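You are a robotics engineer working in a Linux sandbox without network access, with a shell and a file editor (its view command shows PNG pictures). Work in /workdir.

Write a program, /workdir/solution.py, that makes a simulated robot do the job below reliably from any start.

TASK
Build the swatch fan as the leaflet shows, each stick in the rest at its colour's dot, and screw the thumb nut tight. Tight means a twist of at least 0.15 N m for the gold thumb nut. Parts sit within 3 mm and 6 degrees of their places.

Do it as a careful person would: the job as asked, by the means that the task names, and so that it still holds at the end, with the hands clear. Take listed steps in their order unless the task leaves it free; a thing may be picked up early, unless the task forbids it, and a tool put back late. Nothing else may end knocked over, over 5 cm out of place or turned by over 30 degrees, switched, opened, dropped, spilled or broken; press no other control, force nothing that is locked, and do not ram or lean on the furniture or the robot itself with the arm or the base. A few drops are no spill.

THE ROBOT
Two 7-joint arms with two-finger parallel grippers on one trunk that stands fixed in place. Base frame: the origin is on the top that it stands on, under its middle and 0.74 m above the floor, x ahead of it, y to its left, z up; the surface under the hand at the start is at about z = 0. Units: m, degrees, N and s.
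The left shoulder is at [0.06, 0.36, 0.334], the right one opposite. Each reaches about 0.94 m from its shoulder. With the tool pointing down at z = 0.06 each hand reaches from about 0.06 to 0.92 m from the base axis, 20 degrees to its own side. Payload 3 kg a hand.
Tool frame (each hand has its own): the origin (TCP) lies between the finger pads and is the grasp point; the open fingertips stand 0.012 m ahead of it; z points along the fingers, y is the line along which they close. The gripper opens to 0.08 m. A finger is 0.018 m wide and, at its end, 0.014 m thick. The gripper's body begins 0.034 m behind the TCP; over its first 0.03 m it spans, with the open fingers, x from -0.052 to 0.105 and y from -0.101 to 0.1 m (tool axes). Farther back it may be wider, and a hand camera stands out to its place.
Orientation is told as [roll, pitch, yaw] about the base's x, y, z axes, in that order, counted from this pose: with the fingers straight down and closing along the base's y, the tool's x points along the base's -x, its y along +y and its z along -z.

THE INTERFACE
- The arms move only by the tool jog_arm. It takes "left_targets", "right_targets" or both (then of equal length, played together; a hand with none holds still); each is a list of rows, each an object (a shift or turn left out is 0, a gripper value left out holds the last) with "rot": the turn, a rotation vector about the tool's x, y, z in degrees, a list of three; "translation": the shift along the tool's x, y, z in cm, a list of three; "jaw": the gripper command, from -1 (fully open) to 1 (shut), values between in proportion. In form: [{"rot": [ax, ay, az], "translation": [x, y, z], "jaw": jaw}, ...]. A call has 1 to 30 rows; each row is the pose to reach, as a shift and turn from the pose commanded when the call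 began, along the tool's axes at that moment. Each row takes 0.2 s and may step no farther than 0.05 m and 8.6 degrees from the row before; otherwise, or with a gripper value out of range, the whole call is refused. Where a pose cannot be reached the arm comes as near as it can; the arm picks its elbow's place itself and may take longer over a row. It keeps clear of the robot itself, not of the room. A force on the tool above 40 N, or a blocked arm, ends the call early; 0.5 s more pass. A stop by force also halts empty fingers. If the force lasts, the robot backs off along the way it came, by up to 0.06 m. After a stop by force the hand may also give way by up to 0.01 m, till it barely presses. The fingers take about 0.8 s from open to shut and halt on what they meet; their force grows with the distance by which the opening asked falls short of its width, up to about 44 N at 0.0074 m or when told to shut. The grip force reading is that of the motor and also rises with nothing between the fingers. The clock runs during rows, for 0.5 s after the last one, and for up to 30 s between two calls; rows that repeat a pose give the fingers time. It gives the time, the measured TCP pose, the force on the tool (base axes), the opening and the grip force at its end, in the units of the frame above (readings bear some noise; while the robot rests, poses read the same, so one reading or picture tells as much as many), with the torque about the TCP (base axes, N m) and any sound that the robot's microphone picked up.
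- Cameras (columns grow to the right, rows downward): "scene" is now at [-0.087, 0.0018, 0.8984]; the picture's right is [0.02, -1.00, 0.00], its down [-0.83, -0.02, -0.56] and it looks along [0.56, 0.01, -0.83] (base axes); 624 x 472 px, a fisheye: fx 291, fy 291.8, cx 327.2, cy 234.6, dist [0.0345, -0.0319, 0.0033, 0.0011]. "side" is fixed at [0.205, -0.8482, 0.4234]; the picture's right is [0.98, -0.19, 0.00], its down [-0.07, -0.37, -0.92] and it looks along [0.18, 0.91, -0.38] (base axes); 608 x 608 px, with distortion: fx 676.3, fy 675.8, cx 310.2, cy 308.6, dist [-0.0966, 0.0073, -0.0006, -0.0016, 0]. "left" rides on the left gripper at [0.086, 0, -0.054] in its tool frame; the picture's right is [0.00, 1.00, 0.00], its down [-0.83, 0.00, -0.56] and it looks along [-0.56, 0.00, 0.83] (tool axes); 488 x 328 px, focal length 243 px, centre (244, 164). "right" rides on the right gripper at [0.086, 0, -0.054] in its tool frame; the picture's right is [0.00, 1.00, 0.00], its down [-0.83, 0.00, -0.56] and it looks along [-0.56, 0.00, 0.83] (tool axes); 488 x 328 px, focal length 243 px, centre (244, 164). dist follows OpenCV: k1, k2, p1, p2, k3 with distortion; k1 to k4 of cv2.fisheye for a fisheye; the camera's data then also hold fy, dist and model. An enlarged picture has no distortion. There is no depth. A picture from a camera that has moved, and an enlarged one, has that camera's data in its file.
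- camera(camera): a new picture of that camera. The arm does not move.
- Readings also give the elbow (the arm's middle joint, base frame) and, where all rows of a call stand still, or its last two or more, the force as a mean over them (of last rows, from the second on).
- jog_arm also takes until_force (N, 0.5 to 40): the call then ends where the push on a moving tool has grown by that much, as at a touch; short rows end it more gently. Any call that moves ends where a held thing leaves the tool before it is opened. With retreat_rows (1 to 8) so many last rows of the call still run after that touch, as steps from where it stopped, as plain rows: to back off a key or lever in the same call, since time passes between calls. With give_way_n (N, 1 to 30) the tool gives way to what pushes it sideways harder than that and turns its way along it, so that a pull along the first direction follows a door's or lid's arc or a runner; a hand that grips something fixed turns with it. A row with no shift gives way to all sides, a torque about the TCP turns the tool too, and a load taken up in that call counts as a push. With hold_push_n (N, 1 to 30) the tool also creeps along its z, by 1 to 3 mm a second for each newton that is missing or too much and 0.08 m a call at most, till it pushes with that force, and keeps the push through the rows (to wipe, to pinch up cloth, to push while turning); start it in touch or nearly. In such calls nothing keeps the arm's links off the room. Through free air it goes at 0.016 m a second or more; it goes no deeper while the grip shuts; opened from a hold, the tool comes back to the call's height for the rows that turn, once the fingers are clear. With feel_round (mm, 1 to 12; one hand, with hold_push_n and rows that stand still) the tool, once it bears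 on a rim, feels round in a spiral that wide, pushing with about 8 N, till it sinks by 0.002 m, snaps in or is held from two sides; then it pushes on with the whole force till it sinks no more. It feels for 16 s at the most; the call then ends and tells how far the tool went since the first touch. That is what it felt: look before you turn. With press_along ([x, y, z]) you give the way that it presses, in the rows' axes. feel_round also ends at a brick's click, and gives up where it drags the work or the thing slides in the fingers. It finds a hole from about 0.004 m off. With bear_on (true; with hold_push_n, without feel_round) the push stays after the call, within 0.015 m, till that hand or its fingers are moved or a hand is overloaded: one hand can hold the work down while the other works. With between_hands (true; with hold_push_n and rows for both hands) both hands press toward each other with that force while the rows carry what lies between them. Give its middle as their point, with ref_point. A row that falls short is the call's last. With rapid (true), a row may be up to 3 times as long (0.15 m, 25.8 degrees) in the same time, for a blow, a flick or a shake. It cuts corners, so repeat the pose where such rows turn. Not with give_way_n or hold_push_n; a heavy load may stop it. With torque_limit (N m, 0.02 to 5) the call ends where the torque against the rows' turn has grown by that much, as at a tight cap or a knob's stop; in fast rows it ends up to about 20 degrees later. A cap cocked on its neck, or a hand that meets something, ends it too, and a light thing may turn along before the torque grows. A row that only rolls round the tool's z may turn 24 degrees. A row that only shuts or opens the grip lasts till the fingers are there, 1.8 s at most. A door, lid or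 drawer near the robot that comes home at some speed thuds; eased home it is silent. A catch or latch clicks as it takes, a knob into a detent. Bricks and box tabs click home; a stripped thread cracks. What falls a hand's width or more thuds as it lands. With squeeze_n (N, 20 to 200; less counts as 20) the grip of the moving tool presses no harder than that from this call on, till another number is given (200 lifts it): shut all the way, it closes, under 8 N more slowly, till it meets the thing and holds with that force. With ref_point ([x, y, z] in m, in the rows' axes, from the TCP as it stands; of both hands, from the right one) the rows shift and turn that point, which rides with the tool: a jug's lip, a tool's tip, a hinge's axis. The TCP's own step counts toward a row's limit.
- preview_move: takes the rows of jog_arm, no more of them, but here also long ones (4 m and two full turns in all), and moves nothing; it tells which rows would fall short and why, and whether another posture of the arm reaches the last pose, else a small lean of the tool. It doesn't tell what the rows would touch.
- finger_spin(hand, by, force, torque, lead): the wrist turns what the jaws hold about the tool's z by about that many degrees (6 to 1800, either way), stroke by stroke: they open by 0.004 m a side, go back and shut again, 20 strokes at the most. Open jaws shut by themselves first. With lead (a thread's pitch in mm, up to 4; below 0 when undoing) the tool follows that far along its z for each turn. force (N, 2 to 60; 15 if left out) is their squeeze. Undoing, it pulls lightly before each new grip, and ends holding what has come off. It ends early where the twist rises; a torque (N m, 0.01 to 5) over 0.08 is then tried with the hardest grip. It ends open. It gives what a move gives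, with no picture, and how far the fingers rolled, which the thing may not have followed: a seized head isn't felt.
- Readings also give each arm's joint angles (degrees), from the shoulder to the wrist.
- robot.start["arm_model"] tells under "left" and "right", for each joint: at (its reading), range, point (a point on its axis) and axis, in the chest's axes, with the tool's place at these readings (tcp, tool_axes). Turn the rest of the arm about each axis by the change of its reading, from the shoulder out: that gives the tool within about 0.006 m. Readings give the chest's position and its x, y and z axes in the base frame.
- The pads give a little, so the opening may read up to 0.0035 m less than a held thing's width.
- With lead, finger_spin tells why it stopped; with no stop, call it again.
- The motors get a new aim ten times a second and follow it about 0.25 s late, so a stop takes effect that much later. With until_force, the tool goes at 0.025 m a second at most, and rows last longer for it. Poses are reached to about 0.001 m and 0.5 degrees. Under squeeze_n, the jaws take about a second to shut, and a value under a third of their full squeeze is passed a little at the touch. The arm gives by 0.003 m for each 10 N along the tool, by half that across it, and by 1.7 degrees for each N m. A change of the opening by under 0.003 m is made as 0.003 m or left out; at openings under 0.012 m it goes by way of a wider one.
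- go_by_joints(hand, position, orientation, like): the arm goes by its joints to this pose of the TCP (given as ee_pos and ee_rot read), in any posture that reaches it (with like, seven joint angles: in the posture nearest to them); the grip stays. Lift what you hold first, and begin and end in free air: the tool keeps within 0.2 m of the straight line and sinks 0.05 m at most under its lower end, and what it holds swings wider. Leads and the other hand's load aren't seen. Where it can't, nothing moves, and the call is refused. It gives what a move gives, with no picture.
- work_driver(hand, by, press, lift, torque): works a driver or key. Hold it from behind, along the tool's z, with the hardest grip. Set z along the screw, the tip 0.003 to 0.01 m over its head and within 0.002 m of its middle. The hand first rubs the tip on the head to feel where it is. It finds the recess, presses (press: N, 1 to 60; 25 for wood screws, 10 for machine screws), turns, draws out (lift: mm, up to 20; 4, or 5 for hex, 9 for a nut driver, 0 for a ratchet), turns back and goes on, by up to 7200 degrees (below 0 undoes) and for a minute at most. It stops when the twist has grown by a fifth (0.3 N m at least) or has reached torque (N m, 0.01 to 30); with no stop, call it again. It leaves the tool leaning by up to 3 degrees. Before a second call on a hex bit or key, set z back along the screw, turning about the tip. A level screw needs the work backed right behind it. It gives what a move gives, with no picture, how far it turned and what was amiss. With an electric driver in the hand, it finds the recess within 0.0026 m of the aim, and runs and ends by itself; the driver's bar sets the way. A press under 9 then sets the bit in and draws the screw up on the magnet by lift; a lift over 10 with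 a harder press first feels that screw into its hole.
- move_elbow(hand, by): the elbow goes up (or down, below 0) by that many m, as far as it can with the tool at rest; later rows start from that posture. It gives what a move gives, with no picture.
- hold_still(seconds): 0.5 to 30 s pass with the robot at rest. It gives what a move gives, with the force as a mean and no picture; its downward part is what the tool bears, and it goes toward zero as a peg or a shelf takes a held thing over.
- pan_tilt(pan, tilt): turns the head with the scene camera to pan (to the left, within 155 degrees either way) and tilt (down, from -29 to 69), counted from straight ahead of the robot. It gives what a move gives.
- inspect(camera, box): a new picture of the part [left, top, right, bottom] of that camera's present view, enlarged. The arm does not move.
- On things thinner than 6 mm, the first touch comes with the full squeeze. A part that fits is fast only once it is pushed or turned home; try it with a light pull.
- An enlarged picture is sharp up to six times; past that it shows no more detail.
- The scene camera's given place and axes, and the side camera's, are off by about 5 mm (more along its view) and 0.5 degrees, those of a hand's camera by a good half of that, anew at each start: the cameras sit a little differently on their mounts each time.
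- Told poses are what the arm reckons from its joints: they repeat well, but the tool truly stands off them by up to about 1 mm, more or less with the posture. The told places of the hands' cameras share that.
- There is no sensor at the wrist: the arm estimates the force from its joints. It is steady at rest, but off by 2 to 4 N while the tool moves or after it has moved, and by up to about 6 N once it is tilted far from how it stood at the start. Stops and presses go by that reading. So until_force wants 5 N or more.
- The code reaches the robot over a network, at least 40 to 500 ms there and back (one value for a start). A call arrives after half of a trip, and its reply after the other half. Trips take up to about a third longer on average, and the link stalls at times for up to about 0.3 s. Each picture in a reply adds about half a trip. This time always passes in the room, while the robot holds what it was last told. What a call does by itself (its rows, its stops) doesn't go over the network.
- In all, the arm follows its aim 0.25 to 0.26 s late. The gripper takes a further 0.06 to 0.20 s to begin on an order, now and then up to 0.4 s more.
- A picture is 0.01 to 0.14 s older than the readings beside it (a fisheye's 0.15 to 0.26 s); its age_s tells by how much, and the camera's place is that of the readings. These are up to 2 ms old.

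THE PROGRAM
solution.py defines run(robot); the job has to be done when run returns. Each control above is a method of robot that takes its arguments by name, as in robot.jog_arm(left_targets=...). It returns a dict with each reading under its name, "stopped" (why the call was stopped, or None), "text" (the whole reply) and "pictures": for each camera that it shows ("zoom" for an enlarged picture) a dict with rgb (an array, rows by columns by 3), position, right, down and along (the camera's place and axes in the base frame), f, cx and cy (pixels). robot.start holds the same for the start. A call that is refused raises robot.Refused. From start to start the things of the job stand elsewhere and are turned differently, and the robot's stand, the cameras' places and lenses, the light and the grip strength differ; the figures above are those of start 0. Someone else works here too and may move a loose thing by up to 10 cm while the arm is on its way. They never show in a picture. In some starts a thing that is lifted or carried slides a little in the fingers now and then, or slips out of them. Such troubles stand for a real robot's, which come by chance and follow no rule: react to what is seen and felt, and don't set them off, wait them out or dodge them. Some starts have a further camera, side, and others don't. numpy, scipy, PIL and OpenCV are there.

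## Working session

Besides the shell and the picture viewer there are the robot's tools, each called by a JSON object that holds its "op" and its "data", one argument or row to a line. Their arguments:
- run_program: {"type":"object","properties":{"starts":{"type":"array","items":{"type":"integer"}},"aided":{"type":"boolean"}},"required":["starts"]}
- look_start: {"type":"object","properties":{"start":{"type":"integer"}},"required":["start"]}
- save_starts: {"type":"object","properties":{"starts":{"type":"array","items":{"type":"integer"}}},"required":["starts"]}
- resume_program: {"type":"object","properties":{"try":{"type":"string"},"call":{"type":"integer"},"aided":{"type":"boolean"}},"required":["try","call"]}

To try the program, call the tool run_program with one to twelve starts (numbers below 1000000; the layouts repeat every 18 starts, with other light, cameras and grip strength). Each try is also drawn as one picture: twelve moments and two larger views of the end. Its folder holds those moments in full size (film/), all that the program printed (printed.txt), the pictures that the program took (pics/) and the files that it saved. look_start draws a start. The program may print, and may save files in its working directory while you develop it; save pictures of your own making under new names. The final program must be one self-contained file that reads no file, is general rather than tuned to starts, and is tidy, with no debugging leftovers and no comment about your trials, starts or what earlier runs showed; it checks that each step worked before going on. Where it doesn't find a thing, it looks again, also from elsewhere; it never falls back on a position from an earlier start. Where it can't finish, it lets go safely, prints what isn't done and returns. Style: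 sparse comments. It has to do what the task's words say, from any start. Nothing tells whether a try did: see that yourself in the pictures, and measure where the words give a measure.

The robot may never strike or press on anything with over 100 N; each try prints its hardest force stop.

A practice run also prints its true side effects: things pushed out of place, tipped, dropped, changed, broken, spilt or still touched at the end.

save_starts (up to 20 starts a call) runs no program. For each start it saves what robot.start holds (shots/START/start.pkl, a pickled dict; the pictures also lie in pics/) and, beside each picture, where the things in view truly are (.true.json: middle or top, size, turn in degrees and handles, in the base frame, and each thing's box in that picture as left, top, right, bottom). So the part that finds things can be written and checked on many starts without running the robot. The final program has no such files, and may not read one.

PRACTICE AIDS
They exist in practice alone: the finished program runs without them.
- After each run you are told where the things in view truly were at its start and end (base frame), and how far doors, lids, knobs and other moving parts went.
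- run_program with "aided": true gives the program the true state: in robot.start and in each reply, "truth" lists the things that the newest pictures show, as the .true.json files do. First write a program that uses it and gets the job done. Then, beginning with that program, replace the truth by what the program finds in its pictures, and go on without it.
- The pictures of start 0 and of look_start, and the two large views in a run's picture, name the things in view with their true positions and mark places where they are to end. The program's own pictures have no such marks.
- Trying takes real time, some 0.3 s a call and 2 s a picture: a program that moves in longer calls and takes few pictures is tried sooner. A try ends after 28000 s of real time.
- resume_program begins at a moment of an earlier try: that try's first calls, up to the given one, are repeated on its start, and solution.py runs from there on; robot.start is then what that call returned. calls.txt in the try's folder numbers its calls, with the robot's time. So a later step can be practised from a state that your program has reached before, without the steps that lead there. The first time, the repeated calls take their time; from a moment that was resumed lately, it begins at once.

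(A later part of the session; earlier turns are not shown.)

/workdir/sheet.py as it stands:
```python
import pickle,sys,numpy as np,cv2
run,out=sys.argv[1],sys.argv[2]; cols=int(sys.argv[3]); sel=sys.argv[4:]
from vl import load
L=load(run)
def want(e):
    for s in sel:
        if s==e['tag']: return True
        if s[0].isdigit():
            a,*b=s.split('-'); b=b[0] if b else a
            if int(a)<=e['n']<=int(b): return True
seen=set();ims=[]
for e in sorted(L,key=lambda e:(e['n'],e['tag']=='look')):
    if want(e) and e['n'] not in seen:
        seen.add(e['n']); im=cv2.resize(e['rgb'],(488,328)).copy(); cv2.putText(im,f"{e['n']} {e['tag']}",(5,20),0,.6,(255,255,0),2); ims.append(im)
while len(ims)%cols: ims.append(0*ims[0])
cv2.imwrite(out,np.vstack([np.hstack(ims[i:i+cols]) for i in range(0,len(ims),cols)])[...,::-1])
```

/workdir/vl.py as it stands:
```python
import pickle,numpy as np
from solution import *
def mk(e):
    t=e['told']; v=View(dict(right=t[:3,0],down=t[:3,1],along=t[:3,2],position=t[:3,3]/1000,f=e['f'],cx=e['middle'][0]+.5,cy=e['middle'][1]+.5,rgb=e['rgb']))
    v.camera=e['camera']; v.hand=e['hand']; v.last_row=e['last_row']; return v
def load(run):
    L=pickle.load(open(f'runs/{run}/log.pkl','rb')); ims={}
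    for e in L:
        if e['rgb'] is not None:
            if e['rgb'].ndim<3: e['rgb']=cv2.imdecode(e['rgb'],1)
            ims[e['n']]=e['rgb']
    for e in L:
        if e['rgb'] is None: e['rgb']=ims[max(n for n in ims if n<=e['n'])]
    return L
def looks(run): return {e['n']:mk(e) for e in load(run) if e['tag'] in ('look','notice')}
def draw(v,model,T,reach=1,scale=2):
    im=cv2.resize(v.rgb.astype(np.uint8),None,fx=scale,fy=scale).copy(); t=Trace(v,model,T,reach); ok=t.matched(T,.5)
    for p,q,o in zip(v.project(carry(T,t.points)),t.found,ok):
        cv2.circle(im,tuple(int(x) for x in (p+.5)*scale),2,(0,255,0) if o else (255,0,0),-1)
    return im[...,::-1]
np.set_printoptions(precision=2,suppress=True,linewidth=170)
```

View /workdir/a.png

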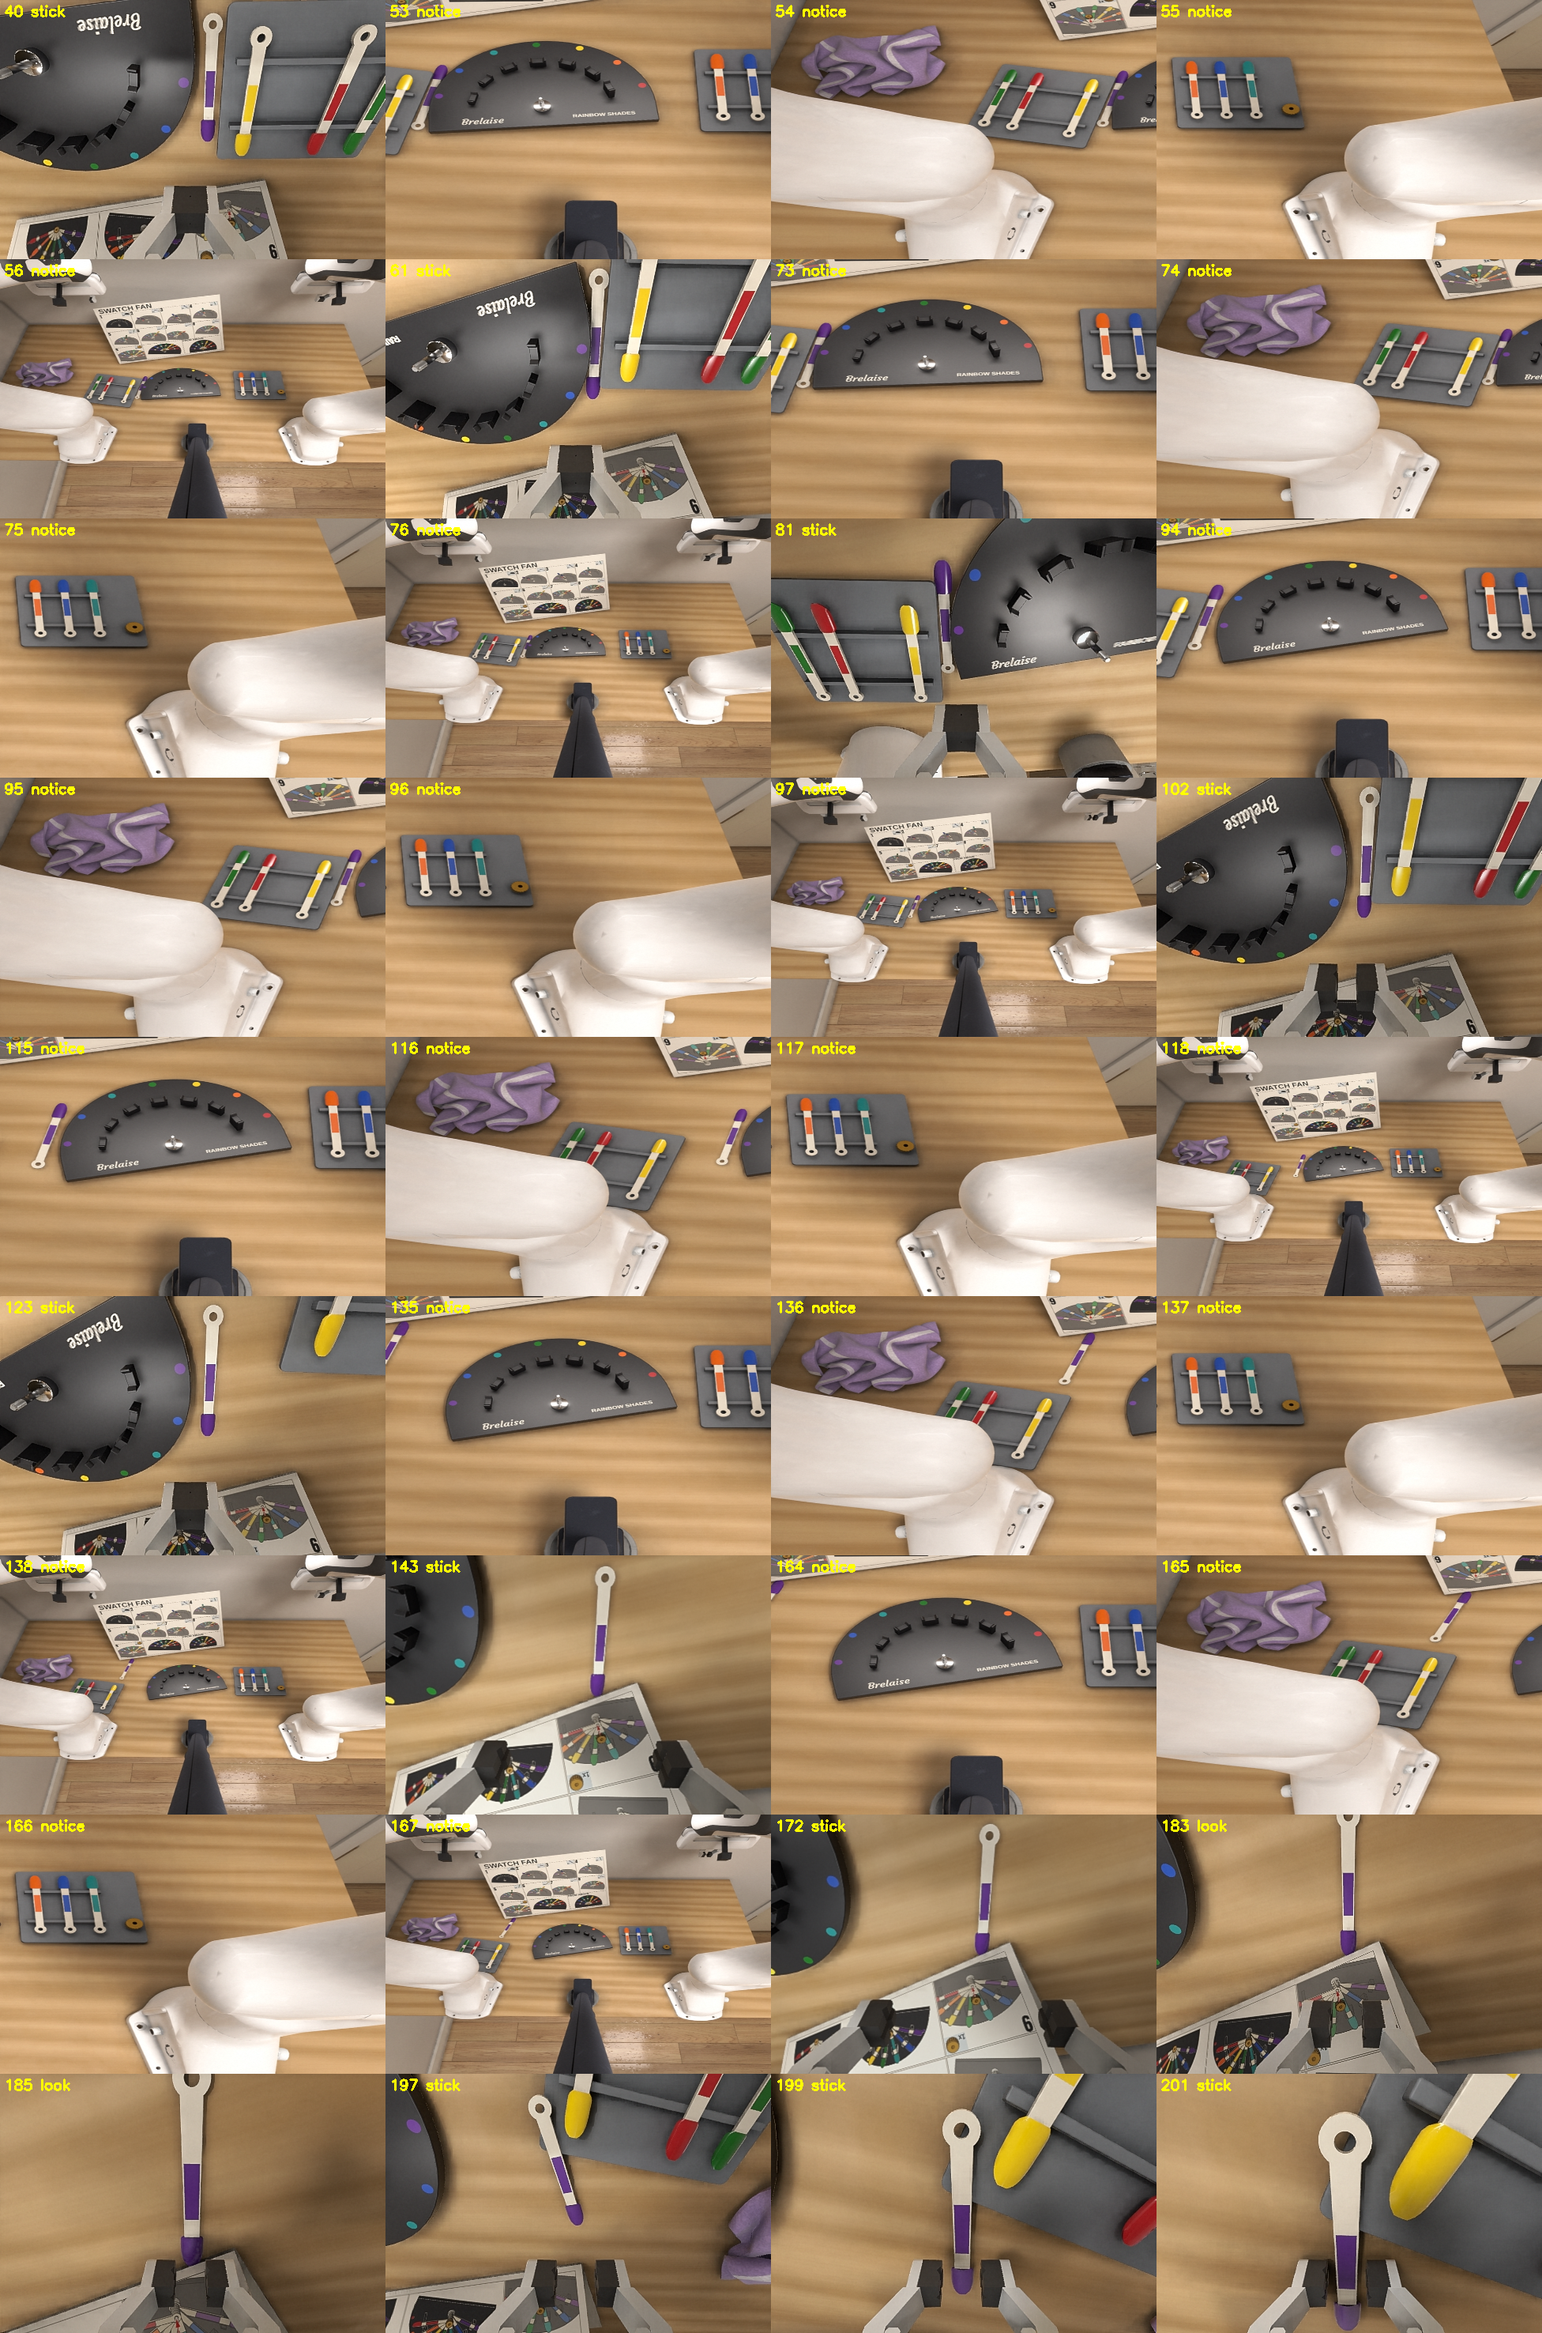

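```bash
cd /workdir && cat > det.sh <<'E'
#!/bin/bash
grep -v "notice\|POSTURE\|  stand\|calib\|offset\|  held\|  tip\|centred\|in_seat" /workdir/runs/$1/detail.txt | sed 's/ {.*//; s/stopped in row/row/; s/(\(left\|right\) hand): the force on the tool//; s/; the command.*//; s/TEXT.*heard/heard/' | cut -c1-170
E
chmod +x det.sh; ./det.sh 028_start1 | head -42;  ./det.sh 029_start10 | head -42; python3 sheet.py 029_start10 a.png 4 36-120
```

```text
CHOOSE teal view right 0
CHOOSE teal drag right 0/90/20/90
  # 49 jog_arm right 315.9 [0.57, -0.359, 0.3303] [0.0, 0.0, 0.0]  F [-0.7, 1.2, 0.5] 0.0 28.5 
  # 54 jog_arm right 329.7 [0.3104, 0.0065, 0.0568] [0.2, 0.1, -171.8]  F [-0.7, 1.2, 2.2] 0.0 28.5 
  # 55 jog_arm right 333.9 [0.3104, 0.0062, 0.0264] [0.1, 0.1, -171.8]  F [0.0, -0.3, 1.9] 0.0 28.9 row 18  changed by as much as was asked
  # 56 jog_arm right 335.9 [0.2909, 0.0033, 0.0261] [0.1, 0.1, -171.9]  F [3.3, -0.3, 3.6] 0.0 28.7 
  # 57 jog_arm right 339.1 [0.2903, 0.0032, 0.1144] [0.2, 0.1, -171.9]  F [0.0, 1.4, 0.0] 0.0 28.5 
dragged 57
CHOOSE teal view right 0
   stick 70 [276.43 -57.71  15.87  92.32   1.27 175.96]
CHOOSE teal right 0/20
  # 71 jog_arm right 368.7 [0.2878, 0.0041, 0.1355] [-0.1, 0.2, 90.2]  F [-0.4, 0.5, 1.1] 0.016 0.0 
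  # 74 jog_arm right 373.0 [0.2753, -0.0392, 0.0605] [0.0, 0.2, 92.0]  F [0.1, 1.1, 1.1] 0.016 0.0 
  # 76 jog_arm right 378.8 [0.2753, -0.0403, 0.0249] [-0.1, 0.2, 92.0]  F [0.1, 0.2, 1.0] 0.016 0.0 
  # 77 jog_arm right 380.4 [0.2753, -0.0404, 0.0249] [0.0, 0.2, 92.0]  F [0.0, 0.2, 1.0] 0.0098 36.9 
  # 78 jog_arm right 382.6 [0.2747, -0.0404, 0.0649] [-0.1, 0.2, 92.0]  F [-0.5, 1.1, 0.4] 0.0098 37.2 
   pinch 78 9.799999999999999 37.2
  # 79 jog_arm left 384.7 [0.5705, 0.3595, 0.33] [0.1, -0.1, -0.1]  F [-0.3, -0.6, 0.8] 0.0264 0.0 
  # 80 jog_arm right 386.1 [0.2751, -0.0404, 0.1147] [-0.1, 0.2, 92.0]  F [0.0, 1.0, -0.8] 0.0098 36.7 
  # 91 jog_arm right 404.3 [0.3236, -0.0077, 0.2199] [89.6, 0.0, 0.3]  F [-1.2, -4.1, 2.9] 0.0098 37.3 
  # 92 jog_arm left 407.5 [0.3566, 0.0053, 0.2196] [-90.0, -0.2, -0.2]  F [-0.5, -2.7, 3.7] 0.0264 0.1 
  # 93 jog_arm left 409.1 [0.3566, 0.0053, 0.2193] [-90.5, -0.2, 0.4]  F [-0.9, -3.0, 3.4] 0.01 37.1 
  # 94 jog_arm right 410.9 [0.3236, -0.0077, 0.2202] [89.7, -0.1, 0.3]  F [-1.7, -3.4, 3.0] 0.0258 0.0 
  # 95 jog_arm right 413.1 [0.3233, -0.0578, 0.2199] [89.7, -0.1, 0.3]  F [-2.0, -2.7, 2.4] 0.0258 0.0 
  # 96 jog_arm left 415.4 [0.3568, 0.0551, 0.2199] [-90.5, -0.2, 0.3]  F [-2.0, -4.8, 1.8] 0.01 37.0 
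turned over 106
  # 111 jog_arm left 443.1 [0.2865, -0.2316, 0.0554] [0.0, -0.1, 2.8]  F [-0.7, 1.3, 1.0] 0.01 37.3 
  # 112 jog_arm left 447.2 [0.2868, -0.2315, 0.0253] [0.0, 0.0, 2.8]  F [-2.2, 0.0, 0.1] 0.01 37.1 
  # 113 jog_arm left 448.8 [0.2868, -0.2315, 0.0253] [0.0, 0.0, 2.8]  F [-2.4, -0.2, 0.2] 0.018 0.1 
  # 114 jog_arm left 452.0 [0.2873, -0.2318, 0.1149] [0.0, 0.0, 2.8]  F [-0.6, -1.9, -1.6] 0.018 0.1 
put back 114
CHOOSE teal right 30
  # 119 jog_arm right 459.4 [0.5701, -0.36, 0.3298] [0.0, -0.1, -0.1]  F [-0.8, 0.0, 0.9] 0.0198 0.0 
   stick 127 [ 238.27 -234.13   23.57    1.98    4.06   -0.94]
  # 128 jog_arm right 473.0 [0.3082, -0.2315, 0.0552] [-0.1, 34.3, 1.9]  F [-2.0, -2.7, -0.6] 0.0198 0.1 
   stick 129 [ 238.14 -233.89   21.27    1.87    2.59   -0.35]
  # 130 jog_arm right 476.1 [0.308, -0.2315, 0.0282] [-0.2, 30.2, 1.9]  F [-1.7, -1.3, 1.0] 0.0198 0.0 
   stick 131 [ 237.91 -233.65   20.61    2.02    1.44   -1.91]
  # 132 jog_arm right 478.1 [0.3081, -0.2315, 0.0282] [-0.2, 30.2, 1.8]  F [-1.7, -1.3, 1.1] 0.01 36.8 
  # 133 jog_arm right 480.3 [0.3078, -0.2315, 0.0681] [-0.2, 30.2, 1.8]  F [-1.3, -1.9, -0.7] 0.01 37.0 
   pinch 133 10.0 37.0
  # 135 jog_arm right 482.0 [0.3083, -0.2317, 0.1151] [-0.2, 30.2, 1.8]  F [-1.6, -0.8, -1.3] 0.01 37.2 
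CHOOSE purple view right 0
   stick 41 [ 225.26  -22.04   20.21  122.39   -7.44 -179.45]
CHOOSE purple left 0/50
  # 42 jog_arm left 152.1 [0.5696, 0.3592, 0.3298] [0.0, 0.1, 0.1]  F [-1.4, 0.2, 1.4] 0.0156 0.0 
  # 51 jog_arm left 176.1 [0.2025, 0.0136, 0.0741] [-0.1, -9.0, 122.5]  F [-0.5, -0.7, 1.9] 0.0156 0.0 
  # 53 jog_arm left 182.5 [0.2005, 0.0179, 0.0387] [0.2, -10.4, 122.4]  F [0.7, -0.8, 2.4] 0.0156 0.1 
  # 54 jog_arm left 184.4 [0.2005, 0.018, 0.0387] [0.2, -10.4, 122.4]  F [0.6, -0.8, 2.3] 0.0099 36.1 
  # 55 jog_arm left 186.8 [0.2005, 0.0181, 0.0784] [0.2, -10.4, 122.4]  F [0.0, -0.9, 0.4] 0.0099 35.8 
   pinch 55 9.9 35.8
  # 56 jog_arm right 189.8 [0.5703, -0.3603, 0.3304] [0.1, 0.1, 0.2]  F [-0.8, 0.0, 0.3] 0.0261 0.2 
  # 57 jog_arm left 191.2 [0.2005, 0.0181, 0.1149] [0.2, -10.4, 122.4]  F [-0.5, 0.7, -0.6] 0.0099 36.4 
  # 58 go_by_joints left 193.3 [0.2335, 0.027, 0.1495] [-1.9, -6.6, 162.3] [60.4, -6.2, 1.4, 156.4, 5.7, 36.1, -140.9] F [-0.4, -0.4, 0.9] 0.0 28.0 stopped (left hand): t
     heard: thud | stopped (left hand): the held thing left the tool
  # 59 jog_arm left 195.7 [0.2324, 0.0772, 0.1483] [-1.9, -6.7, 162.2]  F [-0.8, -0.4, 1.3] 0.0 28.1 
  # 60 jog_arm right 198.2 [0.5701, -0.4093, 0.3298] [0.1, 0.1, 0.2]  F [0.8, 0.0, -0.4] 0.0261 0.0 
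purple: the left arm did not get to its goal
  # 69 jog_arm left 218.9 [0.5697, 0.3592, 0.3298] [-0.1, 0.0, 0.2]  F [0.4, -0.9, -0.1] 0.0 27.9 
  # 70 jog_arm left 221.0 [0.5697, 0.3591, 0.3298] [-0.1, 0.0, 0.2]  F [0.4, -0.9, 0.0] 0.0201 0.0 
CHOOSE purple view left 0
   stick 80 [279.    10.24  16.27 163.64  -9.08 176.22]
CHOOSE purple left 0/40
  # 81 jog_arm left 245.8 [0.2157, 0.0234, 0.135] [0.0, 0.2, 162.3]  F [-0.8, 0.0, 1.1] 0.0159 0.0 
  # 84 jog_arm left 250.9 [0.2496, 0.018, 0.0686] [0.0, -11.3, 163.6]  F [-0.6, 0.0, 0.1] 0.0159 0.0 
  # 86 jog_arm left 257.3 [0.2428, 0.0203, 0.0351] [0.1, -11.8, 163.6]  F [0.1, -0.9, 1.7] 0.0159 0.1 
  # 87 jog_arm left 259.1 [0.2428, 0.0203, 0.0351] [0.1, -11.8, 163.6]  F [0.2, -0.9, 1.6] 0.0099 36.3 
  # 88 jog_arm left 261.7 [0.2435, 0.02, 0.0752] [0.1, -11.8, 163.6]  F [-0.2, -0.8, -1.4] 0.0099 36.3 
   pinch 88 9.9 36.3
  # 89 jog_arm right 263.3 [0.5699, -0.3598, 0.3301] [-0.1, 0.0, 0.0]  F [-0.2, 0.0, -0.5] 0.0261 0.0 
  # 90 jog_arm left 264.9 [0.2429, 0.0201, 0.1147] [0.1, -11.8, 163.6]  F [-0.6, 0.2, 0.1] 0.0099 36.2 
  # 101 jog_arm left 290.0 [0.3231, 0.0113, 0.22] [-89.7, 0.0, 0.2]  F [-1.9, 1.1, -1.7] 0.0099 36.1 
  # 102 jog_arm right 293.4 [0.3555, -0.0057, 0.2201] [90.0, 0.0, 0.3]  F [-3.5, -1.5, 1.3] 0.0261 0.1 
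  # 103 jog_arm right 295.5 [0.3554, -0.0058, 0.2198] [90.5, 0.0, 0.3]  F [-3.4, -0.8, 1.8] 0.0099 36.2 
  # 104 jog_arm left 297.4 [0.3233, 0.0115, 0.2202] [-89.8, 0.0, 0.2]  F [-1.9, 1.0, -1.5] 0.0258 0.1 
  # 105 jog_arm left 299.9 [0.3238, 0.062, 0.2196] [-89.8, 0.0, 0.2]  F [-2.4, 0.6, -1.8] 0.0258 0.1 
  # 106 jog_arm right 302.3 [0.3562, -0.0548, 0.2196] [90.5, 0.0, 0.3]  F [-2.1, 0.4, 1.6] 0.0099 36.3 
turned over 116
  # 121 jog_arm right 333.7 [0.2669, 0.2305, 0.0552] [0.2, 0.0, -3.2]  F [-0.3, 0.6, -0.1] 0.0099 35.8 
  # 122 jog_arm right 338.1 [0.2669, 0.231, 0.0273] [0.3, 0.4, -3.0]  F [-0.9, -0.2, 0.1] 0.0099 35.5 row 17  changed by as much as was asked
  # 123 jog_arm right 340.0 [0.2669, 0.2311, 0.0272] [0.3, 0.4, -3.0]  F [-0.7, 0.1, -0.5] 0.0177 0.0 
  # 124 jog_arm right 343.3 [0.2668, 0.2305, 0.1154] [0.3, 0.4, -3.0]  F [0.2, -1.0, -0.8] 0.0177 0.0 
put back 124
CHOOSE purple right 0
```

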